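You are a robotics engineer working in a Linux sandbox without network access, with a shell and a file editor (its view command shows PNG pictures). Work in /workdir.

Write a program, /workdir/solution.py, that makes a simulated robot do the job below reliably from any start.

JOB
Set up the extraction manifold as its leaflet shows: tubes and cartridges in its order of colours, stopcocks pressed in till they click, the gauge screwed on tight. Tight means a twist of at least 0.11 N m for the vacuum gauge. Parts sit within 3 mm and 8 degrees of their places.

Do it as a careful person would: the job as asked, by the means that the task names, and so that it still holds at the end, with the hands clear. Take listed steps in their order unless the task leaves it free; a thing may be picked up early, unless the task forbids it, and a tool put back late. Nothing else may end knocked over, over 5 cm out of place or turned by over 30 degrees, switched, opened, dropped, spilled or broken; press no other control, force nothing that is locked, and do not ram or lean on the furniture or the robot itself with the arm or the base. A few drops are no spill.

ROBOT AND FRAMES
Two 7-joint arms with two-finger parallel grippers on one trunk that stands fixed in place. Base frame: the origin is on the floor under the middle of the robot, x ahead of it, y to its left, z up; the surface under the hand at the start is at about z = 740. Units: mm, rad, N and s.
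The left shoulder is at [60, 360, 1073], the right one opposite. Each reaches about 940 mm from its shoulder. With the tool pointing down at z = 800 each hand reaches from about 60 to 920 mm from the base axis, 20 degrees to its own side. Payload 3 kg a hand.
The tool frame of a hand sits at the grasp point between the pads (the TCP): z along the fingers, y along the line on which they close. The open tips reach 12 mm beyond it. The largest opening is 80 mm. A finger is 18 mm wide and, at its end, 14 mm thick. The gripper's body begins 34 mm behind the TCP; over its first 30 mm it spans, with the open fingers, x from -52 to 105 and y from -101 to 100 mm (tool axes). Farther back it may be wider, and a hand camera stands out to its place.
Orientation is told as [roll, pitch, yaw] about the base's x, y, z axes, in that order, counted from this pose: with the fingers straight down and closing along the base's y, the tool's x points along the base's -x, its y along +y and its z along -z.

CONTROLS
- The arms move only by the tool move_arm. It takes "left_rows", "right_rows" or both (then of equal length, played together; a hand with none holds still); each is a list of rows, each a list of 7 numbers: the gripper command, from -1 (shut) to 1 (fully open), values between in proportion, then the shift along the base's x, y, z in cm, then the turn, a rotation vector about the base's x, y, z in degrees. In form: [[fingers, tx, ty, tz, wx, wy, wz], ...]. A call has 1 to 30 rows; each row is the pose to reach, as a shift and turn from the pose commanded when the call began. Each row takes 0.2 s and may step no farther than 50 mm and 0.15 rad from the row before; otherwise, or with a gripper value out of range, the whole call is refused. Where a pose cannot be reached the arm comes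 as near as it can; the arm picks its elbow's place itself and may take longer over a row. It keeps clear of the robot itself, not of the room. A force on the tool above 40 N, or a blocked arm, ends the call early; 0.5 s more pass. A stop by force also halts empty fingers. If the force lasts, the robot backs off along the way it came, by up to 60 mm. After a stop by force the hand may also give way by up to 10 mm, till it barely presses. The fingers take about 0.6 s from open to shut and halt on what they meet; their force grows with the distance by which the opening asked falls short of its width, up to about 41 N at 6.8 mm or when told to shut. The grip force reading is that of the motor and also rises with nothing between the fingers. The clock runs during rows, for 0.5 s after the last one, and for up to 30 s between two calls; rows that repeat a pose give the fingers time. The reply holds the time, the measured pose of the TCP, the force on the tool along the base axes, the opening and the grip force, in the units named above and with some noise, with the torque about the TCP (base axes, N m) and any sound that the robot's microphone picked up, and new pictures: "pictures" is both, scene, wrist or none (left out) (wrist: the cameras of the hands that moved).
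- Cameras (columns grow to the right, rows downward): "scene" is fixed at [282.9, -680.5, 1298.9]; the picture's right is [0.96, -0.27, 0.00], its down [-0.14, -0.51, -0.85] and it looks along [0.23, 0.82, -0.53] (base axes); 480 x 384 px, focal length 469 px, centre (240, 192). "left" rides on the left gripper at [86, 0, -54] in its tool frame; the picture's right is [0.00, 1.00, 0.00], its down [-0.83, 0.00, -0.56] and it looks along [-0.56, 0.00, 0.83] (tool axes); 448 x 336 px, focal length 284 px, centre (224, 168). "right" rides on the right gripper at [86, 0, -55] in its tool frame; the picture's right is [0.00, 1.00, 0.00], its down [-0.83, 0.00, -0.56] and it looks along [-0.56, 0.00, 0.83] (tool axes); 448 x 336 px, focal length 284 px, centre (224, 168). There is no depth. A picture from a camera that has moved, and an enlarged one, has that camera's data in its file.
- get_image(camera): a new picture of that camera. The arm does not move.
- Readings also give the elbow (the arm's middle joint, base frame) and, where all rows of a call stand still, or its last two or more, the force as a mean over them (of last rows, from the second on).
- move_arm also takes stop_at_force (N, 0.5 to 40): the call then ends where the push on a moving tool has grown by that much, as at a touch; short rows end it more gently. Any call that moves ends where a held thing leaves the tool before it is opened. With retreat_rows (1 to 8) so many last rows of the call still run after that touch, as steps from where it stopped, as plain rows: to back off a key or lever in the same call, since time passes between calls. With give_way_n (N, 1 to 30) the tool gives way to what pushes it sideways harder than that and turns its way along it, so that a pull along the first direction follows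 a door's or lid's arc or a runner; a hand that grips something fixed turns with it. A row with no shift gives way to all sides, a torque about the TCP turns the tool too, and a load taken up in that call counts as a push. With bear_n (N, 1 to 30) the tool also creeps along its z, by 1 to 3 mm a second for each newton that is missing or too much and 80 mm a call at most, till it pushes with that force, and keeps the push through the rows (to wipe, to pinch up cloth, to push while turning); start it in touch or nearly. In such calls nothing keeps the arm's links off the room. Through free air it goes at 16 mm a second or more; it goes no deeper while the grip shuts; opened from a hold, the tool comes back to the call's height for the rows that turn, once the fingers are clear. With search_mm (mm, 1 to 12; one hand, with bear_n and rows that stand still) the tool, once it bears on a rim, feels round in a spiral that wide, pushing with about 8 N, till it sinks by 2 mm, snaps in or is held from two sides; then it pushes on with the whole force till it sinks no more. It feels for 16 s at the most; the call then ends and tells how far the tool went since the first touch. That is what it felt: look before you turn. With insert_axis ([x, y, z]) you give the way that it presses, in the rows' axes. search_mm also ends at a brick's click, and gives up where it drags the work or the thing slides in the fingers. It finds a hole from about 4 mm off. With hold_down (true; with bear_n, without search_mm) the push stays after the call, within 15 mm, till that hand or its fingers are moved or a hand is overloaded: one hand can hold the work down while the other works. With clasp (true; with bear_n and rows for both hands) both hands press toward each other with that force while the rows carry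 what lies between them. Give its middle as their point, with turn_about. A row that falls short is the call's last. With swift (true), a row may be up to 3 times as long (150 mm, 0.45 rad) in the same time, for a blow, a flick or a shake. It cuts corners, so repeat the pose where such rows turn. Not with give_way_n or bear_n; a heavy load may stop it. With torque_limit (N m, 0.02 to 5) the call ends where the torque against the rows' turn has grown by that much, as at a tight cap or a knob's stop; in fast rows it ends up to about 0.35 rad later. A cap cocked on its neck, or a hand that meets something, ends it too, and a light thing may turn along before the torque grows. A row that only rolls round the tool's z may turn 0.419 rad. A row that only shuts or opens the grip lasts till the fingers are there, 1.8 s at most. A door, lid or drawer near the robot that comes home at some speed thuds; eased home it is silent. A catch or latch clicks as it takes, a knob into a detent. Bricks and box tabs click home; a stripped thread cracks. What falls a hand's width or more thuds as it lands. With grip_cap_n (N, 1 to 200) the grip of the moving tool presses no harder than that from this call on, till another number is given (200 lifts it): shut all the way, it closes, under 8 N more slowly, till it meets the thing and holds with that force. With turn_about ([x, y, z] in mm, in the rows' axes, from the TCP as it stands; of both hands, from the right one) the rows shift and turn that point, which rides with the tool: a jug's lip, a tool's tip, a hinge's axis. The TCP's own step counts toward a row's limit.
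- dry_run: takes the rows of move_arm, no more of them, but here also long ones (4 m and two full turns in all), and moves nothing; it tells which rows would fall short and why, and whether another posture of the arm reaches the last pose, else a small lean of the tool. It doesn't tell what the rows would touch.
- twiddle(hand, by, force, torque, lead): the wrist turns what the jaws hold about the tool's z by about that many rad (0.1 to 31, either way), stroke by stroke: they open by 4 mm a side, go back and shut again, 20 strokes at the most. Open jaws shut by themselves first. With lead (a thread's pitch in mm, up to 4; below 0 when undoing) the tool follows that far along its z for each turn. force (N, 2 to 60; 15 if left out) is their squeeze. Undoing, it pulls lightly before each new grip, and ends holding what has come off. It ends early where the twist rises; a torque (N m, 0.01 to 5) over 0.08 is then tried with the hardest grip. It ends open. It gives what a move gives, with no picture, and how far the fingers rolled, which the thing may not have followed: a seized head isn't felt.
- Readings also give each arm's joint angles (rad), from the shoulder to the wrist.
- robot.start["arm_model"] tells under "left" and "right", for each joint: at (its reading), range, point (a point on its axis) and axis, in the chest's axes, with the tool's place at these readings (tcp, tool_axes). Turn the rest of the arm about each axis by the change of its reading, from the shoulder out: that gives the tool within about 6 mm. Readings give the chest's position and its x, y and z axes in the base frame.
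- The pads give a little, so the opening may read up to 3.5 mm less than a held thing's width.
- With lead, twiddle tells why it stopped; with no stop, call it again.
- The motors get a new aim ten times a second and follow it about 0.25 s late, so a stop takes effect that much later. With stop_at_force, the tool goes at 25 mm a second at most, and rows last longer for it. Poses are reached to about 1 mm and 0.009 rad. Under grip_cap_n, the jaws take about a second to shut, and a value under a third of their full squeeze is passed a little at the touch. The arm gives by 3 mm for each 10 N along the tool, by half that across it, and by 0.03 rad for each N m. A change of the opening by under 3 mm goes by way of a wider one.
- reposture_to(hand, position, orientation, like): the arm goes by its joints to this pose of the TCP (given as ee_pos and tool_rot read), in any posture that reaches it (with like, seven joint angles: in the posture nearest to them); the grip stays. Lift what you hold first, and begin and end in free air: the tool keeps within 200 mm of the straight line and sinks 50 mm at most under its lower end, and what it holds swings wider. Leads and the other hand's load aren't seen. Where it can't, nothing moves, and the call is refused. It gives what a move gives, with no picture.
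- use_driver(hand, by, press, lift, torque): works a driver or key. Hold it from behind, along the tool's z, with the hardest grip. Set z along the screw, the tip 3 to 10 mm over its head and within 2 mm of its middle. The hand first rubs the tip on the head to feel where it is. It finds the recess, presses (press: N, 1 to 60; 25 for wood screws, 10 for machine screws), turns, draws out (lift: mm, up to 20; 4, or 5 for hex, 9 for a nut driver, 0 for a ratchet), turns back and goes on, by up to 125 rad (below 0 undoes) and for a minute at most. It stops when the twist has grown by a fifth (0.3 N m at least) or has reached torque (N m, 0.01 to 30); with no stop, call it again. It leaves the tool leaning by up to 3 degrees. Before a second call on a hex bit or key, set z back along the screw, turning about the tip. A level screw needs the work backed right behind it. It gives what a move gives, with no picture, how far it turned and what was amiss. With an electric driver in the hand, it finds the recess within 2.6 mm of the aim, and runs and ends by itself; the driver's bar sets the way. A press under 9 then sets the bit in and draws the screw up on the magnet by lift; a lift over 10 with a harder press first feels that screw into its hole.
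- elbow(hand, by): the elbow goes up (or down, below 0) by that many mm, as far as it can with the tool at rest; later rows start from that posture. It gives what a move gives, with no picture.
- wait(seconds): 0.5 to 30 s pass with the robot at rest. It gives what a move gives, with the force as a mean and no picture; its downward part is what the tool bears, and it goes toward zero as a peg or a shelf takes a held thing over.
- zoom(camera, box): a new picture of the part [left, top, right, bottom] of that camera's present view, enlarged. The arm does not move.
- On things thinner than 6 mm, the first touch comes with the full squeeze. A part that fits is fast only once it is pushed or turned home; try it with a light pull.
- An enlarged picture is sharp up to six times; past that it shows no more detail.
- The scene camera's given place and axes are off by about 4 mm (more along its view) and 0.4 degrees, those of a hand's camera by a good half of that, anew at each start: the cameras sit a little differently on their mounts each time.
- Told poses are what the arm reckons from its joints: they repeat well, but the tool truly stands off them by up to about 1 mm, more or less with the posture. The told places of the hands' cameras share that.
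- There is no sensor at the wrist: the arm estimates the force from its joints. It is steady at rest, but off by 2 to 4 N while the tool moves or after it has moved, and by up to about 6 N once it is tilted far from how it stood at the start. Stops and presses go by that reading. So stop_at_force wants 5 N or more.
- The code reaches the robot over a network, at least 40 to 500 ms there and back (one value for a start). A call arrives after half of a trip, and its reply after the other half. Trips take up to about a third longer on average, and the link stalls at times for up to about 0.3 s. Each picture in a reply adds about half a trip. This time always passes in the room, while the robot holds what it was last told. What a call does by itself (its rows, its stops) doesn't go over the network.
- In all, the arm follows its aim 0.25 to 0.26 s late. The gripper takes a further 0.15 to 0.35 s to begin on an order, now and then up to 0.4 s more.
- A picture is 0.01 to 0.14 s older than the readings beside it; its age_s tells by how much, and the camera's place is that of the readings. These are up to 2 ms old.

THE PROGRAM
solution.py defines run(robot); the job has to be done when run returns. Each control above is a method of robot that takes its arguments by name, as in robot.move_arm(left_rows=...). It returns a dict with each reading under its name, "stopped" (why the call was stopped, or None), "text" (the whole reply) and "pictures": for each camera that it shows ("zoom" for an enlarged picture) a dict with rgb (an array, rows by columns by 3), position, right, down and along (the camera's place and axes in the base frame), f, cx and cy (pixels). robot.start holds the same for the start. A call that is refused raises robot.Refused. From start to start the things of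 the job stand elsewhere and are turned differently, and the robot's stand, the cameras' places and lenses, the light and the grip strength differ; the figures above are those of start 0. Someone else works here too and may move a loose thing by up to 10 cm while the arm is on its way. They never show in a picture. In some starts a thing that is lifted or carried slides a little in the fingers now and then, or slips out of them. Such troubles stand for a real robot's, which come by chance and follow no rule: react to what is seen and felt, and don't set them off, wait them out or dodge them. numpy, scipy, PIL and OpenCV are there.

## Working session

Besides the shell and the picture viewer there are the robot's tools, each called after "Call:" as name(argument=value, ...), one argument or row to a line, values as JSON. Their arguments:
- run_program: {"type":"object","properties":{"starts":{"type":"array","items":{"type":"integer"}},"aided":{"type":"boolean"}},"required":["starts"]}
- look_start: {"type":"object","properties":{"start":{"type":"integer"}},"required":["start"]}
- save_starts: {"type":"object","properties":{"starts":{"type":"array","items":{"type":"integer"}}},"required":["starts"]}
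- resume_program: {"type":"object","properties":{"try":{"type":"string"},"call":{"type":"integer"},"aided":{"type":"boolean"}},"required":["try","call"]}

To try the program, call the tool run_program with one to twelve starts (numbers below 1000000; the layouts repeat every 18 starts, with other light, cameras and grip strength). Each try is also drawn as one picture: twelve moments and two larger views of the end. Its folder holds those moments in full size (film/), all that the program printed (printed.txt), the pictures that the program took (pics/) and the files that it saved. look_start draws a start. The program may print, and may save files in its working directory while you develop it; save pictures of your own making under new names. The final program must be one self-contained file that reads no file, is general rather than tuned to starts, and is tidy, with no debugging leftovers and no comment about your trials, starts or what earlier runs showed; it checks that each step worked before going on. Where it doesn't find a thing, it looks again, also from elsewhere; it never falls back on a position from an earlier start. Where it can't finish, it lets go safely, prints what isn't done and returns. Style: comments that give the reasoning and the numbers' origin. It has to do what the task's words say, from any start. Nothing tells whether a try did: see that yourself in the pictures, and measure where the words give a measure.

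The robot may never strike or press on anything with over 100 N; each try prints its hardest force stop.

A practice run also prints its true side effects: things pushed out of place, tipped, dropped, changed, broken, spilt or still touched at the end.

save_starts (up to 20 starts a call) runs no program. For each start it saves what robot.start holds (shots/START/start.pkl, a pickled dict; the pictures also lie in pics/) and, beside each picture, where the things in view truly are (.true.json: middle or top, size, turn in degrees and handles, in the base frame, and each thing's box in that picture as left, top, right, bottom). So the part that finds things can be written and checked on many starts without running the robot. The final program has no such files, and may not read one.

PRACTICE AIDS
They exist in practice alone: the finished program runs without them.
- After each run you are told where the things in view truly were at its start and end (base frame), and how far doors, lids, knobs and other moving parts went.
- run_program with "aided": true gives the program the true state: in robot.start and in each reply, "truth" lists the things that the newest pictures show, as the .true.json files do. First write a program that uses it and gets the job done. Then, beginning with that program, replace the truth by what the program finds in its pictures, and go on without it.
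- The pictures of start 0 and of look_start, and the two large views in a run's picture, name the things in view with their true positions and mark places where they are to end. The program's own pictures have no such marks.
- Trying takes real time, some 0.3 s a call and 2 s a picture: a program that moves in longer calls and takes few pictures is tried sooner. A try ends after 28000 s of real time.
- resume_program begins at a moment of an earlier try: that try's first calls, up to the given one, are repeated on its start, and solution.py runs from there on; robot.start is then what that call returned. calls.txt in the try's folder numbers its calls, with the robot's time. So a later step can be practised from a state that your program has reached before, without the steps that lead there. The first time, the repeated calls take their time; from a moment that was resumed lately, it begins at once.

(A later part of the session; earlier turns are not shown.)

```bash
cd /workdir && cat src/a_geometry.py src/b_fitting.py
```

```text
import itertools
import re

import cv2
import numpy as np
from scipy.ndimage import maximum_filter1d
from scipy.spatial.transform import Rotation

# --------------------------------------------------------------------------------------------------
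# Geometry. A pose is a 4 x 4 matrix; lengths are in mm, angles in degrees unless a name says rad.
# --------------------------------------------------------------------------------------------------

X, Y, Z = np.eye(3)
DOWN = np.diag([-1.0, 1.0, -1.0])       # the tool's axes when roll, pitch and yaw read zero


def unit(v):
    v = np.asarray(v, float)
    return v / np.maximum(np.linalg.norm(v, axis=-1, keepdims=True), 1e-12)


def about(axis, degrees):
    return Rotation.from_rotvec(unit(axis) * np.radians(degrees)).as_matrix()


def rotvec(R):
    return Rotation.from_matrix(R).as_rotvec()


def pose(p=(0, 0, 0), R=None):
    T = np.eye(4)
    T[:3, 3] = p
    if R is not None:
        T[:3, :3] = R
    return T


def inverse(T):
    return pose(-T[:3, :3].T @ T[:3, 3], T[:3, :3].T)


def carry(T, points):
    return np.asarray(points, float) @ T[:3, :3].T + T[:3, 3]


def shifted(T, shift):
    return pose(T[:3, 3] + shift, T[:3, :3])


def axes(z, x):
    """Right-handed axes with this z, and with x as near to the given one as can be."""
    z = unit(z)
    y = unit(np.cross(z, x))
    return np.column_stack([np.cross(y, z), y, z])


def heading(v):
    return np.degrees(np.arctan2(v[1], v[0]))


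def angle(a, b):
    return np.degrees(np.arccos(np.clip(unit(a) @ unit(b), -1, 1)))


def wrapped(degrees, period=360):
    return (degrees + period / 2) % period - period / 2


class Solid:
    """A box, or (if round) a cylinder along its own z."""

    def __init__(self, T, half, round_=False):
        self.T, self.half, self.round = T, np.asarray(half, float), round_

    def at(self, T):
        return Solid(T @ self.T, self.half, self.round)

    def distance(self, points):
        """Signed distance of the points from the surface."""
        q = np.abs((points - self.T[:3, 3]) @ self.T[:3, :3])
        if self.round:
            d = np.stack([np.hypot(q[..., 0], q[..., 1]) - self.half[0], q[..., 2] - self.half[2]], -1)
        else:
            d = q - self.half
        return np.sqrt((np.maximum(d, 0) ** 2).sum(-1)) + np.minimum(d.max(-1), 0)

    def grown(self, margin):
        return Solid(self.T, np.maximum(self.half + margin, 0.01), self.round)

    def span(self, starts, ways):
        """At which multiples of their ways lines enter and leave the solid; a miss leaves first."""
        o, d = (starts - self.T[:3, 3]) @ self.T[:3, :3], ways @ self.T[:3, :3]
        d = np.where(np.abs(d) < 1e-6, 1e-6, d)
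        a, b = (-self.half - o) / d, (self.half - o) / d
        enter, leave = np.minimum(a, b).max(-1), np.maximum(a, b).min(-1)
        if self.round:
            dd, od, oo = ((u[..., :2] * v[..., :2]).sum(-1) for u, v in ((d, d), (o, d), (o, o)))
            root = np.sqrt(np.maximum(od ** 2 - dd * (oo - self.half[0] ** 2), 0))
            enter, leave = np.maximum(enter, (-od - root) / dd), np.minimum(leave, (-od + root) / dd)
        return enter, leave

    def hides(self, eye, points):
        enter, leave = self.span(eye, points - eye)
        return (enter < leave) & (enter < 1) & (leave > 0)

    def skin(self, step):
        """Points on the surface, at most `step` apart."""
        ticks = [np.linspace(-h, h, int(np.ceil(2 * h / step)) + 1) for h in self.half]
        if self.round:
            r = self.half[0]
            t = np.linspace(0, 2 * np.pi, max(8, int(np.ceil(2 * np.pi * r / step))), endpoint=False)
            points = [(r * np.cos(a), r * np.sin(a), z) for a in t for z in ticks[2]]
            points += [(0, 0, -self.half[2]), (0, 0, self.half[2])]
        else:
            points = np.array(list(itertools.product(*ticks)))
            points = points[(np.abs(points) > self.half - 1e-6).any(1)]
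        return carry(self.T, points)


def box(x, y, z):
    """The box that spans these three ranges."""
    spans = np.array([x, y, z], float)
    return Solid(pose(spans.mean(1)), np.abs(spans[:, 1] - spans[:, 0]) / 2)


def rod(start, end, radius):
    start, end = np.asarray(start, float), np.asarray(end, float)
    way = unit(end - start)
    R = axes(way, X if abs(way[0]) < 0.9 else Y)
    return Solid(pose((start + end) / 2, R), (radius, radius, np.linalg.norm(end - start) / 2), True)


def riding(poses, points):
    """The same points carried by each of the poses: poses by points by 3."""
    return points @ poses[:, :3, :3].transpose(0, 2, 1) + poses[:, None, :3, 3]


class Relief:
    """How high the solids stand over each square mm of the table.

    The hand comes down on things from straight above, so whatever is over the relief is also free
    all the way up.
    """
    CORNER, SIZE = np.array([0, -1000]), np.array([1200, 2000])

    def __init__(self, solids, floor):
        self.heights = np.full(self.SIZE, floor, np.float32)
        for solid in solids:
            corners = carry(solid.T, solid.half * list(itertools.product((-1, 1), repeat=3)))
            (x0, y0), (x1, y1) = self.cells(corners.min(0)), self.cells(corners.max(0)) + 1
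            grid = np.moveaxis(np.mgrid[x0:x1, y0:y1, :1], 0, -1)[:, :, 0] + (*self.CORNER + 0.5, 0)
            enter, leave = solid.span(grid, Z)
            patch = self.heights[x0:x1, y0:y1]
            np.maximum(patch, np.where(enter < leave, leave, floor), out=patch)

    def cells(self, points):
        return np.clip((points[..., :2] - self.CORNER).astype(int), 0, self.SIZE - 1)

    def under(self, points):
        cells = self.cells(points)
        return self.heights[cells[..., 0], cells[..., 1]]

    def rise(self, poses, points):
        """How far each pose would have to rise for the points that ride on it to be clear."""
        poses = np.reshape(poses, (-1, 4, 4))
        lots = (riding(poses[k:k + 200], points) for k in range(0, len(poses), 200))
        return np.concatenate([np.zeros(0)] + [(self.under(lot) - lot[..., 2]).max(1) for lot in lots])

# --------------------------------------------------------------------------------------------------
# Pictures, and fitting a shape's outline to them
# --------------------------------------------------------------------------------------------------

# What changes across an edge, as weights on (brightness, red against green, yellow against blue)
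# for the inner side against the outer one. ANY takes a change of whatever kind.
BRIGHT, DARK, ANY = (1, 0, 0), (-1, 0, 0), (0, 0, 0)


def sample(image, pixels):
    """The image at these (column, row) places; pixel centres lie at halves."""
    if not pixels.size:
        return np.zeros(pixels.shape[:-1] + image.shape[2:], image.dtype)
    where = np.ascontiguousarray(np.clip(pixels, -9, 1e4).reshape(-1, pixels.shape[-2], 2) - 0.5, np.float32)
    values = cv2.remap(image, where, None, cv2.INTER_LINEAR, borderMode=cv2.BORDER_REPLICATE)
    return values.reshape(pixels.shape[:-1] + image.shape[2:])


def tones(rgb):
    """Brightness and two colour differences of white-balanced pixels (white is 1).

    The differences are divided by the brightness, so that shade does not change them; the 0.15
    keeps the grain of dark pixels from counting as colour.
    """
    r, g, b = np.moveaxis(rgb, -1, 0)
    light = (r + g + b) / 3
    return np.stack([light, (r - g) / (light + 0.15), ((r + g) / 2 - b) / (light + 0.15)], -1)


def contrast(fall, change):
    """How strongly these falls of the tones show the expected change."""
    fall = fall * np.float32((1.0, 0.8, 0.8))           # the colour differences are the grainier
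    return np.where(change.any(-1), (fall * np.float32(change)).sum(-1), np.sqrt((fall * fall).sum(-1)))


class View:
    """A picture with its camera's pose (axes: right, down, along), less what the fingers cover."""

    def __init__(self, picture, camera, white, covers=()):
        self.rgb, self.camera, self.eye = picture['rgb'], camera, camera[:3, 3]
        self.f, self.centre = picture['f'], np.array([picture['cx'], picture['cy']])
        self.tones = tones(cv2.GaussianBlur(self.rgb.astype(np.float32), (0, 0), 0.8) / np.float32(white))
        self.clear = np.zeros(self.rgb.shape[:2], np.uint8)
        self.clear[4:-4, 4:-4] = 1
        for solid in covers:
            corners = np.clip(self.pixels(solid.skin(1000)), -2e4, 2e4).astype(np.int32)
            cv2.fillConvexPoly(self.clear, cv2.convexHull(corners), 0)

    def depth(self, points):
        return (points - self.eye) @ self.camera[:3, 2]

    def pixels(self, points):
        q = (np.asarray(points, float) - self.eye) @ self.camera[:3, :3]
        return self.centre + self.f * q[..., :2] / np.maximum(q[..., 2:], 1e-3)

    def point(self, pixels, height):
        """Where the pixels' lines of sight come down to that height."""
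        sight = (np.asarray(pixels) - self.centre) / self.f @ self.camera[:3, :2].T + self.camera[:3, 2]
        return self.eye + sight * (height - self.eye[2]) / np.minimum(sight[..., 2:], -1e-3)

    def shows(self, points, screens=()):
        """Which points are in the picture, and hidden neither by the fingers nor by the screens."""
        points = np.asarray(points, float)
        seen = sample(self.clear, self.pixels(points)) > 0
        for solid in screens:
            if seen.any():
                seen[seen] = ~solid.hides(self.eye, points[seen])
        return seen

    def at(self, points):
        return sample(self.tones, self.pixels(points))

    def across(self, points, tangents, inward):
        """The directions in the picture along edges, and across them from the inside out."""
        start = self.pixels(points)
        along = unit(self.pixels(points + 0.1 * tangents) - start)
        normal = along[:, ::-1] * (1, -1)
        side = (normal * (self.pixels(points + 0.1 * inward) - start)).sum(1, keepdims=True)
        return along, np.where(side > 0, -normal, normal)


class Shape:
    """A thing's solids, and those of its edges that show well in a picture."""

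    def __init__(self):
        self.solids, self.marks, self.boxes, self.barrels = [], [], [], []

    def line(self, start, end, inward, change, face=(0, 0, 0), step=2.0):
        """A straight edge; if it lies on a face, that face's normal tells from where it is seen."""
        start, end = np.asarray(start, float), np.asarray(end, float)
        n = max(3, int(np.linalg.norm(end - start) / step))
        for t in (np.arange(n) + 0.5) / n:
            self.marks.append([start + t * (end - start), unit(end - start), inward, change, face])

    def polygon(self, corners, change, face=Z, step=2.0):
        """The sides of a convex patch on a face."""
        corners = np.asarray(corners, float)
        for start, end in zip(corners, np.roll(corners, -1, 0)):
            inward = unit(np.cross(face, end - start))
            self.line(start, end, inward * np.sign(inward @ (corners.mean(0) - start)), change, face, step)

    def circle(self, centre, radius, change, count=24):
        """A circle on a face that looks along z."""
        for t in np.arange(count) * 2 * np.pi / count:
            out = np.array([np.cos(t), np.sin(t), 0])
            self.marks.append([centre + radius * out, np.cross(Z, out), -out, change, Z])

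    def band(self, z, radius, inward, change, count=32):
        """The border of a band of colour round a barrel; `inward` is +1 if the band lies above it."""
        for t in np.arange(count) * 2 * np.pi / count:
            out = np.array([np.cos(t), np.sin(t), 0])
            self.marks.append([z * Z + radius * out, np.cross(Z, out), inward * Z, change, out])

    def block(self, solid, change, bevel=0.0, step=2.0):
        self.solids.append(solid)
        self.boxes.append((solid, change, bevel, step))

    def barrel(self, low, high, radius, change, ends=(True, True), step=1.5):
        """A cylinder along z; `ends` tells whether its low and its high rim belong to its outline."""
        self.solids.append(rod(low * Z, high * Z, radius))
        self.barrels.append((low, high, radius, change, ends, step))

    def outline(self, eye):
        """Points, tangents, inward directions and changes of the edges that are seen from the eye."""
        parts = []

        def add(points, tangents, inward, change):
            parts.append(np.stack(np.broadcast_arrays(points, tangents, inward, np.array(change, float)), 1))

        if self.marks:
            marks = np.array(self.marks, float)
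            facing = (unit(eye - marks[:, 0]) * marks[:, 4]).sum(1)
            parts.append(marks[(facing > 0.25) | ~marks[:, 4].any(1), :4])
        for solid, change, bevel, step in self.boxes:
            R, half, e = solid.T[:3, :3], solid.half, carry(inverse(solid.T), eye)
            for k, s, t in itertools.product(range(3), (-1, 1), (-1, 1)):
                i, j = (k + 1) % 3, (k + 2) % 3
                if (s * e[i] > half[i]) != (t * e[j] > half[j]):        # one face shows, one does not
                    along, corner = np.eye(3)[k], np.zeros(3)
                    corner[i], corner[j] = s * (half[i] - bevel), t * (half[j] - bevel)
                    out = unit(np.cross(along, e - corner))
                    out *= np.sign(out @ corner)
                    reach = half[k] - bevel - 0.5
                    ticks = np.linspace(-reach, reach, max(3, int(2 * reach / step)))[:, None]
                    add(carry(solid.T, corner + bevel * out + ticks * along), R @ along, -R @ out, change)
        for low, high, radius, change, ends, step in self.barrels:
            off = np.hypot(eye[0], eye[1])
            if off > 1.2 * radius:
                ticks = np.linspace(low + 0.7, high - 0.7, max(3, int((high - low) / step)))[:, None]
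                for side in (-1, 1):
                    t = np.arctan2(eye[1], eye[0]) + side * np.arccos(radius / off)
                    out = np.array([np.cos(t), np.sin(t), 0])
                    add(radius * out + ticks * Z, Z, -out, change)
            t = np.linspace(0, 2 * np.pi, max(12, int(2 * np.pi * radius / step * 1.3)), endpoint=False)
            out = np.column_stack([np.cos(t), np.sin(t), 0 * t])
            for z, sign, used in ((low, -1, ends[0]), (high, 1, ends[1])):
                rim = radius * out + z * Z
                sight = unit(eye - rim)
                wall = (sight * out).sum(1)
                keep = ((wall > 0) != (sign * sight[:, 2] > 0)) & (np.abs(wall) > 0.12) & used
                add(rim[keep], np.cross(Z, out[keep]), -out[keep] - sign * Z, change)
        edges = np.concatenate(parts)
        for solid in self.solids:
            edges = edges[~solid.grown(-0.35).hides(eye, edges[:, 0])]      # shrunk, to spare its own outline
        return edges


class Trace:
    """The steps in a picture that lie across a shape's edges, within `reach` mm of each edge point."""

    def __init__(self, shape, T, view, reach, screens=()):
        edges = shape.outline(carry(inverse(T), view.eye))
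        edges = edges[view.shows(carry(T, edges[:, 0]), screens)]
        self.view, self.local = view, edges[:, 0]
        if not len(edges):
            return
        points, R = carry(T, self.local), T[:3, :3]
        self.start, self.scale = view.pixels(points), view.depth(points) / view.f       # mm a pixel
        along, self.normal = view.across(points, edges[:, 1] @ R.T, edges[:, 2] @ R.T)
        half = int(np.clip(reach / np.median(self.scale), 3, 70)) + 2
        steps = np.arange(-half, half + 1.0)
        ray = self.start[:, None] + steps[:, None] * self.normal[:, None]
        profile = sum(sample(view.tones, ray + k * along[:, None]) for k in (-2, -1, 0, 1, 2)) / 5
        strength = contrast(profile[:, :-2] - profile[:, 2:], edges[:, None, 3])
        before, here, after = strength[:, :-2], strength[:, 1:-1], strength[:, 2:]
        bend = np.minimum(before - 2 * here + after, -1e-6)
        self.offset = (steps[2:-2] + np.clip((before - after) / (2 * bend), -0.5, 0.5)) * self.scale[:, None]
        # A step of a twentieth of white counts half: grain stays well below it.
        self.weight = np.where((here >= before) & (here > after) & (here > 0),
                               here ** 2 / (here ** 2 + 0.05 ** 2), 0)

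    def moved(self, points):
        """How far these places of the edge points lie from where they were traced, across the edge."""
        return ((self.view.pixels(points) - self.start) * self.normal).sum(-1) * self.scale

    def pull(self, moved, width):
        """For each point, how far off the likeliest step is, and how much it counts."""
        gap = self.offset - moved[:, None]
        width = np.maximum(width, 0.7 * self.scale)[:, None]
        w = self.weight * np.exp(-0.5 * (gap / width) ** 2)
        total = w.sum(1)
        return (w * gap).sum(1) / (total + 1e-9), total / (total + 0.3), w.max(1)


def nudged(T, step, pivot):
    """The pose shifted by step[:3] and turned about the pivot by the rotation vector step[3:] (deg)."""
    R = Rotation.from_rotvec(np.radians(step[3:])).as_matrix()
    return pose(pivot + R @ (T[:3, 3] - pivot) + step[:3], R @ T[:3, :3])


def fit(shape, guess, views, reach, spread, basis=np.eye(3), screens=(), pivot=(0, 0, 0), rounds=3):
    """The pose near the guess at which the shape's edges lie on steps in the pictures.

    `spread` tells how far the guess may be off along and about the columns of `basis`, turning about
    the shape's point `pivot`. Each edge point is drawn to the steps near it, and "near" shrinks from
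    `reach` to a fifth of a mm. Returns the pose and the share of edge points that found a step.
    """
    frame_ = np.kron(np.eye(2), basis) * np.asarray(spread, float)
    pivot = carry(guess, pivot)
    T, state, share = guess, np.zeros(6), 0.0
    for round_ in range(rounds):
        near = max(reach / 2.5 ** round_, 0.6)
        traces = [t for t in (Trace(shape, T, v, near, screens) for v in views) if len(t.local)]
        if sum(len(t.local) for t in traces) < 8:
            return T, 0.0
        for width in np.geomspace(near / 2, max(near / 8, 0.2), 7):
            probes = [nudged(guess, frame_ @ (state + 1e-3 * e), pivot) for e in np.eye(6)]
            normal, drive, found = np.eye(6), -state, []
            for trace in traces:
                moved = trace.moved(carry(T, trace.local))
                slope = np.array([trace.moved(carry(P, trace.local)) - moved for P in probes]).T / 1e-3
                gap, weight, best = trace.pull(moved, width)
                # Neighbouring points share their errors, so each counts as if it were 0.5 mm off.
                weight = weight / (0.5 ** 2 + trace.scale ** 2)
                normal, drive = normal + (slope.T * weight) @ slope, drive + slope.T @ (weight * gap)
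                found.append(best)
            state = state + np.linalg.solve(normal, drive)
            T = nudged(guess, frame_ @ state, pivot)
        share = float(np.concatenate(found).mean())
    return T, share


def search(shape, guesses, views, span, step):
    """Each guess, shifted to its best place on a level grid, as (score, pose) and the best first.

    The score, up to 1, tells how many of the shape's edge points have the right change of tone
    between one step inside and one step outside of them.
    """
    ticks = [np.arange(-(s // step), s // step + 1) * step for s in np.broadcast_to(span, 2)]
    shifts = np.stack(np.meshgrid(*ticks, [0]), -1).reshape(-1, 3)

    def scores(T, places, most):
        total, seen = np.zeros(len(places)), np.full(len(places), 1e-9)
        for view in views:
            edges = shape.outline(carry(inverse(T), view.eye))
            if not len(edges):
                continue
            edges = edges[np.linspace(0, len(edges) - 1, most).astype(int)]
            points = carry(T, edges[:, 0])
            normal = view.across(points, edges[:, 1] @ T[:3, :3].T, edges[:, 2] @ T[:3, :3].T)[1]
            normal *= np.maximum(0.8 * step * view.f / view.depth(points), 1.2)[:, None]
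            pixels = view.pixels(places[:, None] + points)
            fall = contrast(sample(view.tones, pixels - normal) - sample(view.tones, pixels + normal), edges[:, 3])
            clear = sample(view.clear, pixels)
            total += (clear * fall / (np.abs(fall) + 0.1)).mean(1)
            seen += clear.mean(1)
        return total / np.maximum(seen, 0.8)

    found = []
    for T in guesses:
        # A first pass with few edge points leaves only the promising places for the full count.
        places = shifts[np.argsort(-scores(T, shifts, 40))[:150]] if len(shifts) > 300 else shifts
        score = scores(T, places, 160)
        found.append((score.max(), shifted(T, places[score.argmax()])))
    return sorted(found, key=lambda hit: -hit[0])
```

```bash
cd /workdir && cat src/c_things.py src/d_arm.py
```

```text
# --------------------------------------------------------------------------------------------------
# The kit's parts, as measured in enlarged pictures. Each stands upright on its own origin; the long
# ones lie along y, with the tank's front toward -x and its valve toward -y.
# --------------------------------------------------------------------------------------------------

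TABLE = 740.0                           # as told
TRAY_DEPTH, RIM_HEIGHT = 6.0, 3.0       # the tray's floor over the table, and its rim over the floor
TANK_TOP = 133.0
PLUG, LID_TOP = 7.0, 19.3               # how deep the lid goes into the tank, and where its ports begin
PLACES = (69.0, 29.0, -29.0, -69.0)     # y of the carrier's holes and the lid's ports, left to right
RACK_PLACES = [np.array([60.0, -261.0 + y, 0.0]) for y in (63, 21, -21, -63)]       # tubes on the tray
COLOURS = {'red': (0, 1, 0), 'yellow': (0, 0, 1), 'green': (0, -1, 0), 'blue': (0, 0, -1)}     # as changes


def rectangle(x, y, z):
    return [(x[0], y[0], z), (x[1], y[0], z), (x[1], y[1], z), (x[0], y[1], z)]


def make_tray():
    """The tray with its three racks; the origin is on its floor where the tank stands."""
    shape = Shape()
    x, y = (-205, 115), (-358, 342)
    shape.polygon(rectangle(x, y, RIM_HEIGHT / 2), DARK, step=12)
    shape.solids.append(box(x, y, (-TRAY_DEPTH, 0)))
    for k, inward in ((0, 5), (1, -5)):
        shape.solids.append(box((x[k], x[k] + inward), y, (0, RIM_HEIGHT)))
        shape.solids.append(box(x, (y[k], y[k] + inward), (0, RIM_HEIGHT)))
    for middle, half_x, half_y, top in ((60, 16, 79, 26), (-35, 16, 79, 30), (-125, 10, 73, 11)):
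        shape.block(box((middle - half_x, middle + half_x), (-261 - half_y, -261 + half_y), (0, top)), BRIGHT, 1, 6)
    for place in RACK_PLACES:
        shape.circle(np.array([-35, place[1], 30]), 8.7, DARK, 10)
    return shape


def make_tank():
    shape = Shape()
    glass = (0.3, -1, 0)                # a little lighter and greener than what lies behind it
    shape.boxes.append((box((-44, 44), (-98, 98), (2.5, TANK_TOP)), glass, 1.5, 3))
    for x, y in itertools.product((-30, 30), (-80, 80)):
        shape.circle(np.array([x, y, 2.5]), 8, DARK, 16)
    shape.block(box((-11, 11), (-156, -130), (48, 71.5)), COLOURS['yellow'], 1.5)
    return shape


# Glass hides nothing, so the tank's bulk is kept apart from its shape: body, valve, pipe and spout.
TANK_BULK = [box((-44, 44), (-98, 98), (0, TANK_TOP)), box((-11, 11), (-156, -130), (48, 71.5)),
             rod((0, -143, 70), (0, -143, 82), 5), rod((0, -130, 60), (0, -98, 60), 6),
             rod((0, -143, 60), (38, -143, 60), 5)]


# The finished manifold adds the lid, and over it the row of stopcocks and cartridges.
MANIFOLD_BULK = [*TANK_BULK, box((-44, 44), (-98, 98), (0, 146)), box((-17, 11), (-80, 80), (0, 238))]


def make_lid():
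    shape = Shape()
    shape.block(box((-44, 44), (-98, 98), (PLUG, LID_TOP)), BRIGHT, 1, 4)
    shape.solids += [box((-37, 37), (-91, 91), (0, PLUG)), box((-21, 21), (-7, 7), (LID_TOP, 43))]
    for y in PLACES:
        shape.circle(np.array([0, y, LID_TOP - 0.7]), 2.6, DARK, 10)
    return shape


def make_carrier():
    shape = Shape()
    shape.block(box((-20, 20), (-88, 88), (50, 56)), BRIGHT, 1, 4)
    shape.block(box((-34, 34), (-88, 88), (0, 3.4)), BRIGHT, 0.5, 4)
    shape.solids += [box((-7, 7), (-7, 7), (3.4, 112))]
    for y in PLACES:
        shape.circle(np.array([0, y, 56]), 8.9, DARK, 20)
    return shape


def make_gauge():
    shape = Shape()
    shape.solids += [rod(11 * Z, 32 * Z, 20), rod(0 * Z, 11 * Z, 9)]
    shape.circle(32 * Z, 17.5, BRIGHT, 48)
    return shape


def make_tube(colour):
    shape = Shape()
    shape.barrel(54, 96, 8.1, COLOURS[colour])
    shape.solids.append(rod(0 * Z, 100 * Z, 8))
    return shape


def make_stopcock():
    """The origin is at the shoulder over the tip, and the handle points along x."""
    shape = Shape()
    shape.barrel(0, 25, 7, COLOURS['yellow'], step=1)
    shape.barrel(-8.8, 0, 2.2, COLOURS['yellow'], (True, False), 1)
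    shape.block(box((5, 16.8), (-2.3, 2.3), (3.1, 9.9)), (-0.3, -1, -0.3), 0.5, 0.6)
    return shape


def make_cartridge(colour):
    """The origin is at the shoulder over the tip."""
    shape = Shape()
    shape.barrel(18, 60, 7.8, COLOURS[colour], (False, False))
    shape.band(18, 7.8, 1, COLOURS[colour])
    shape.band(60, 7.8, -1, COLOURS[colour])
    shape.barrel(0, 18, 7.75, ANY, (True, False), 1.2)
    shape.barrel(64, 66, 10.5, ANY)
    shape.barrel(-9.8, 0, 2.2, ANY, (True, False), 0.8)
    shape.solids.append(rod(60 * Z, 64 * Z, 7.75))
    return shape


def on_board(u, v):
    """A point of the leaflet, u to the right of its middle and v up its 30 degree slope."""
    u, v = np.broadcast_arrays(u, v)
    return np.stack([0.5 * v, -u, 3 + 0.866 * v], -1)


# Where the leaflet's third picture draws the tubes, from the left to the valve, and a bare patch of its paper.
DRAWN_TUBES = [on_board(u + np.tile((-1, 0, 1), 3), v + np.repeat((-3, 0, 3), 3))
               for u, v in ((23.5, 240), (35, 238), (52, 234), (63.5, 231))]
BARE_PAPER = on_board(np.linspace(10, 80, 8), 184)


def make_leaflet():
    """The origin is on the table under the middle of the board's foot. It is known by its dark prints."""
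    shape, face = Shape(), np.array([-0.866, 0, 0.5])
    tank = np.array([(-192, 200), (-192, 236), (-180, 248), (-125, 235), (-125, 199), (-137, 187.5)])
    for corners in (tank, tank + (100.5, 0), tank + (201, 0), [(-195, 277), (124, 277), (124, 296), (-195, 296)],
                    [(8, 15), (147, 15), (147, 77), (8, 77)],
                    [(-138, 27), (-138, 58), (-128, 66), (-78, 57), (-78, 27), (-88, 17)]):
        shape.polygon(on_board(*np.transpose(corners)), DARK, face, 8)
    shape.solids.append(Solid(pose(on_board(0, 151) - 4 * face, axes(on_board(0, 1) - 3 * Z, face)), (3, 212, 153)))
    shape.solids.append(box((20, 160), (-150, 150), (0, 30)))       # its foot plate
    return shape


TRAY, TANK, LID, CARRIER, GAUGE, STOPCOCK, LEAFLET = (
    make_tray(), make_tank(), make_lid(), make_carrier(), make_gauge(), make_stopcock(), make_leaflet())
TUBES = {colour: make_tube(colour) for colour in COLOURS}
CARTRIDGES = {colour: make_cartridge(colour) for colour in COLOURS}


# How each colour leans on the two colour differences of `tones`.
HUES = {'red': unit((1, 0.5)), 'yellow': unit((0.3, 1)), 'green': unit((-1, 0.15)), 'blue': unit((-0.3, -1)),
        'teal': unit((-1, -0.55))}


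def hue(tone, name):
    """How strongly these tones have that colour; nothing if they are over 25 degrees off it."""
    along = tone[..., 1:] @ HUES[name]
    return np.where(along > 0.9 * np.linalg.norm(tone[..., 1:], axis=-1), along, 0)


def colour_order(patches):
    """The colours that four patches of tones show, or None unless each of the four is there once.

    Labels measure 0.3 to 0.9 and greys under 0.1.
    """
    amounts = np.array([[hue(patch, name).mean() for name in COLOURS] for patch in patches])
    names = [list(COLOURS)[k] for k in amounts.argmax(1)]
    return names if len(set(names)) == 4 and amounts.max(1).min() > 0.1 else None


def spots(view, kind, height, screens):
    """Places at about this height that have the colour of a cartridge's label or of a stopcock."""
    tone = view.tones.copy()
    scale = np.linalg.norm(view.point(view.centre, height) - view.eye) / view.f         # mm a pixel
    if kind == 'stopcock':
        # Its teal handle is small and its beige body pale, so both are taken against their surroundings.
        small = cv2.resize(np.clip(128 + 255 * tone, 0, 255).astype(np.uint8), None, fx=scale / 4, fy=scale / 4)
        tone -= (cv2.resize(cv2.medianBlur(small, 17), tone.shape[1::-1]) - np.float32(128)) / 255
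        beige = hue(tone, 'yellow')
        amount, least = 2 * hue(tone, 'teal') + np.where(beige < 0.3, beige, 0), 0.06
    else:
        amount, least = hue(tone, kind), 0.2
    amount = cv2.GaussianBlur((amount * view.clear).astype(np.float32), (0, 0), 5 / scale)
    peaks = (amount > least) & (amount >= cv2.dilate(amount, np.ones((int(22 / scale) | 1,) * 2)))
    pixels = np.argwhere(peaks)[np.argsort(-amount[peaks]), ::-1] + 0.5
    points = view.point(pixels, height)
    return points[view.shows(points, screens)]


# --------------------------------------------------------------------------------------------------
# An arm: its hand's bulk, its reach, its moves and its camera
# --------------------------------------------------------------------------------------------------

# The hand camera in the tool frame, as told; its axes are right, down and along.
MOUNT = pose((86, 0, -54.5), axes((-0.5625, 0, 0.8268), Y))
POSTURE = np.array([0.3, 0.0, 0.0, 2.0, 0.0, 1.2, 0.0])        # elbow up, all joints far from their ends


def fingers(gap):
    """Pad, slanted shank and root of both fingers, in the tool frame."""
    solids = []
    for side in (-1, 1):
        for x, inner, outer, z in ((9, 0, 15, (-5.5, 12.2)), (10, 7, 21, (-15, -5.5)), (10.5, 10, 26.5, (-34, -15))):
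            solids.append(box((-x, x), (side * (gap / 2 + inner), side * (gap / 2 + outer)), z))
    return solids


def finger_skin(gap):
    """Points on both fingers. The shank slants out from 16 to 26.5 mm and is set back behind the pad."""
    points = []
    for z in (12.2, 9, 6, 3, 0, -3, -5.5, -6, -9, -12, -15, -19, -23, -28, -34):
        half, inner, outer = (9, 0, 15) if z >= -5.5 else (10.5, 7, np.interp(-z, (5.5, 23), (16, 26.5)))
        grid = np.stack(np.meshgrid(np.linspace(-half, half, 7), np.linspace(inner, outer, 6) + gap / 2, z), -1)
        points += [grid.reshape(-1, 3)] if z > 12 else [grid[[0, -1]].reshape(-1, 3), grid[:, [0, -1]].reshape(-1, 3)]
    points = np.concatenate(points)
    return np.concatenate([points, points * (1, -1, 1)])


def finger_edges(gap):
    """Those edges of the dark finger ends that the hand's own camera sees."""
    shape = Shape()
    for side in (-1, 1):
        y = side * (gap / 2 + np.array([2.0, 2.5, 7.5, 8.4, 9.0, 9.72]))
        shape.line((8.75, y[5], -5), (8.75, y[5], 7), -side * Y, DARK, step=0.6)
        shape.line((7.3, y[1], 11.09), (7.3, y[4], 11.09), -Z, DARK, step=0.5)
        shape.line((-8.75, y[0], -5.4), (-8.75, y[2], -5.4), Z, DARK, step=0.5)
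        shape.line((-7.5, y[3], -5.4), (7.5, y[3], -5.4), -side * Y, DARK, step=1)
    return shape


# The rest of the hand, measured in pictures that one hand took of the other: its body, the box at its
# side, the camera and its stalk, then the flange, the guiding grip and the wrist.
HAND = np.concatenate([solid.skin(step) for solid, step in (
    (box((-19, 19), (-102, 102), (-60, -34)), 9), (box((-32, 32), (-104, 104), (-112, -60)), 13),
    (box((-53, -30), (-18, 18), (-82, -44)), 9), (Solid(pose((95.5, 0, -66.5), MOUNT[:3, :3]), (12.5, 14, 12.5)), 9),
    (rod((30, 0, -95), (85, 0, -72), 8), 10), (rod((0, 0, -110), (0, 0, -170), 46), 18),
    (rod((0, 0, -135), (-66, 66, -135), 26), 18), (rod((0, 0, -170), (0, 0, -280), 62), 22))])


class Trouble(Exception):
    """A step did not go as planned."""


class Arm:
    def __init__(self, robot, name):
        self.robot, self.name, self.side = robot, name, 1 if name == 'left' else -1
        model = robot.start['arm_model'][name]
        chest = pose(robot.start['chest position'], np.transpose(robot.start['chest axes']))
        self.model_joints, self.limits = np.array(model['at']), np.array(model['range'])
        self.pivots, self.hinges = carry(chest, model['point']), np.array(model['axis']) @ chest[:3, :3].T
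        self.model_tool = chest @ pose(model['tcp'], np.transpose(model['tool_axes']))
        self.length = self.stretch(POSTURE + np.outer(np.linspace(-2, 0, 41), np.eye(7)[3])).max()
        self.mount, self.white = MOUNT, np.full(3, 210.0)
        self.lens = robot.start['pictures'][name]
        self.opening = 80.0
        self.load, self.grip = None, None       # what the hand holds, and that thing's pose in the tool frame
        self.source = None                      # the tool's pose when it took that thing
        self.clicks = 0                         # stopcocks heard to snap in, less those heard to pop loose
        self.note(robot.start)

    def note(self, reply):
        """Takes in the robot's reply."""
        self.reply = reply
        turn = Rotation.from_euler('xyz', reply[self.name + '_tool_rot']).as_matrix()
        self.tool = pose(reply[self.name + '_ee_pos'], turn @ DOWN)
        self.joints = np.array(reply[self.name + '_joint angles'])
        self.gap = reply[self.name + '_finger_gap']
        self.listen(reply)
        if self.load:
            self.load.T = self.tool @ self.grip
            if self.gap < 3 or 'left the tool' in (reply['stopped'] or ''):         # the thinnest hold reads 6
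                thing, self.load = self.load, None
                thing.lose()
                raise Trouble(f'the {thing.name} slipped out of the fingers')

    def listen(self, reply):
        sounds = re.findall(r'\w+', ' '.join(re.findall(r'^heard.*', reply['text'], re.MULTILINE)))
        self.clicks += sounds.count('snap') - sounds.count('pop')
        return reply

    def kinematics(self, joints):
        """Tool poses, Jacobians and the joints' places for rows of joint angles."""
        T = np.tile(np.eye(4), (len(joints), 1, 1))
        hinges, pivots = [], []
        for k in range(7):
            hinges.append(T[:, :3, :3] @ self.hinges[k])
            pivots.append(T[:, :3, :3] @ self.pivots[k] + T[:, :3, 3])
            step = np.tile(np.eye(4), (len(joints), 1, 1))
            step[:, :3, :3] = Rotation.from_rotvec(
                np.outer(joints[:, k] - self.model_joints[k], self.hinges[k])).as_matrix()
            step[:, :3, 3] = self.pivots[k] - step[:, :3, :3] @ self.pivots[k]
            T = T @ step
        T = T @ self.model_tool
        hinges, pivots = np.stack(hinges, 2), np.stack(pivots, 2)
        return T, np.concatenate([np.cross(hinges, T[:, :3, 3:] - pivots, axis=1), 300 * hinges], 1), pivots

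    def stretch(self, joints):
        """How far the wrist is from the shoulder."""
        pivots = self.kinematics(joints)[2]
        return np.linalg.norm(pivots[:, :, 5] - pivots[:, :, 1], axis=1)

    def solve(self, goals, seed=POSTURE):
        """Joint angles for these tool poses, and how far each set stays from the joints' ends (rad).

        Damped least squares, with a radian counted as 300 mm. The last joint turns freely and is
        brought into its range at the end. The stretched arm is an end too, 150 mm short of it
        counting as a radian. Where a pose is out of reach the margin is negative.
        """
        goals = np.asarray(goals)
        joints = np.broadcast_to(seed, (len(goals), 7)).copy()
        low, high = self.limits[:6].T
        for k in range(40):
            T, J, _ = self.kinematics(joints)
            turn = Rotation.from_matrix(goals[:, :3, :3] @ T[:, :3, :3].transpose(0, 2, 1)).as_rotvec()
            miss = np.concatenate([goals[:, :3, 3] - T[:, :3, 3], 300 * turn], 1)
            ease = np.zeros_like(joints)
            if k < 30:
                ease[:, :6] = (np.maximum(low + 0.5 - joints[:, :6], 0) - np.maximum(joints[:, :6] - high + 0.5, 0)) / 2
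                ease[:, 2] -= 0.1 * joints[:, 2]
            rest = miss - np.einsum('nij,nj->ni', J, ease)
            push = np.linalg.solve(J @ J.transpose(0, 2, 1) + 20.0 ** 2 * np.eye(6), rest[..., None])
            step = ease + (J.transpose(0, 2, 1) @ push)[..., 0]
            joints += step / np.maximum(np.abs(step[:, :6]).max(1, keepdims=True) / 0.3, 1)
            joints[:, :6] = np.clip(joints[:, :6], low, high)
        middle = self.limits[6].mean()
        joints[:, 6] = middle + wrapped(joints[:, 6] - middle, 2 * np.pi)
        margin = np.minimum(joints - self.limits[:, 0], self.limits[:, 1] - joints).min(1)
        margin = np.minimum(margin, (self.length - self.stretch(joints)) / 150)
        return joints, np.where(np.linalg.norm(miss, axis=1) < 1, margin, -1.0)

    def forearm(self, joints):
        """Points along the underside of the forearm, which is 65 mm in radius, for rows of joint angles."""
        pivots = self.kinematics(joints)[2]
        shares = np.linspace(0, 1, 8)[:, None, None]
        middle = pivots[:, None, None, :, 5] * (1 - shares) + pivots[:, None, None, :, 3] * shares
        return (middle + 65 * unit([-Z, X - Z, -X - Z, Y - Z, -Y - Z, X, Y, -X, -Y])).reshape(len(joints), -1, 3)

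    def rows(self, poses):
        """Rows to these poses, counted from where the tool stands."""
        return [[self.opening / 40 - 1, *(T[:3, 3] - self.tool[:3, 3]) / 10,
                 *np.degrees(rotvec(T[:3, :3] @ self.tool[:3, :3].T))] for T in poses]

    def move(self, *goals, step=45.0, opening=None, hold=0, **options):
        """Straight moves through the goals. Returns why the arm was stopped, or None."""
        if opening is not None:
            self.opening = float(min(opening, 80))
        poses, last = [], self.tool
        for goal in goals:
            shift, turn = goal[:3, 3] - last[:3, 3], rotvec(goal[:3, :3] @ last[:3, :3].T)
            count = int(max(np.linalg.norm(shift) / step, np.linalg.norm(turn) / 0.135)) + 1
            poses += [nudged(last, np.r_[shift, np.degrees(turn)] * k / count, last[:3, 3])
                      for k in range(1, count + 1)]
            last = goal
        poses += [last] * hold
        # 23 rows turn by less than half a turn, which keeps the rotation vectors unambiguous.
        for k in range(0, len(poses), 23):
            self.note(self.robot.move_arm(**{self.name + '_rows': self.rows(poses[k:k + 23])}, **options))
            if self.reply['stopped']:
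                return self.reply['stopped']
        return None

    def swing(self, goal, joints):
        """Goes by the joints, in free air."""
        turn = Rotation.from_matrix(goal[:3, :3] @ DOWN).as_euler('xyz')
        self.note(self.robot.reposture_to(hand=self.name, position=goal[:3, 3].tolist(), orientation=turn.tolist(),
                                          like=joints.tolist()))

    def off(self, goal):
        """How far the tool is from a pose, in mm; a degree counts as 2 mm."""
        turn = np.degrees(np.linalg.norm(rotvec(goal[:3, :3] @ self.tool[:3, :3].T)))
        return max(np.linalg.norm(goal[:3, 3] - self.tool[:3, 3]), 2 * turn)

    def calibrate(self, pictures):
        """Finds how the camera truly sits on its mount from where it shows the open fingers."""
        views = [View(picture, MOUNT, np.full(3, np.percentile(picture['rgb'], 95))) for picture in pictures]
        T, _ = fit(finger_edges(self.gap), pose(), views, 7, (3, 3, 3, 0.25, 0.25, 0.25), pivot=MOUNT[:3, 3], rounds=4)
        self.mount = inverse(T) @ MOUNT

    def view(self, picture):
        return View(picture, self.tool @ self.mount, self.white, [s.at(self.tool) for s in fingers(self.gap)])

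    def picture(self):
        return self.listen(self.robot.get_image(camera=self.name))['pictures'][self.name]

    def look(self, points=None):
        """A picture from this hand, enlarged to the points if there are any."""
        if points is None:
            return self.view(self.picture())
        size = np.array(self.lens['rgb'].shape[1::-1], float)
        pixels = self.view(self.lens).pixels(points)
        half = size / 2 * np.clip((np.ptp(pixels, axis=0) / size).max(), 1 / 6, 1)      # sharp up to six times
        middle = np.clip((pixels.max(0) + pixels.min(0)) / 2, half, size - half)
        zoom = self.robot.zoom(camera=self.name, box=np.r_[middle - half, middle + half].tolist())
        return self.view(self.listen(zoom)['pictures']['zoom'])
```

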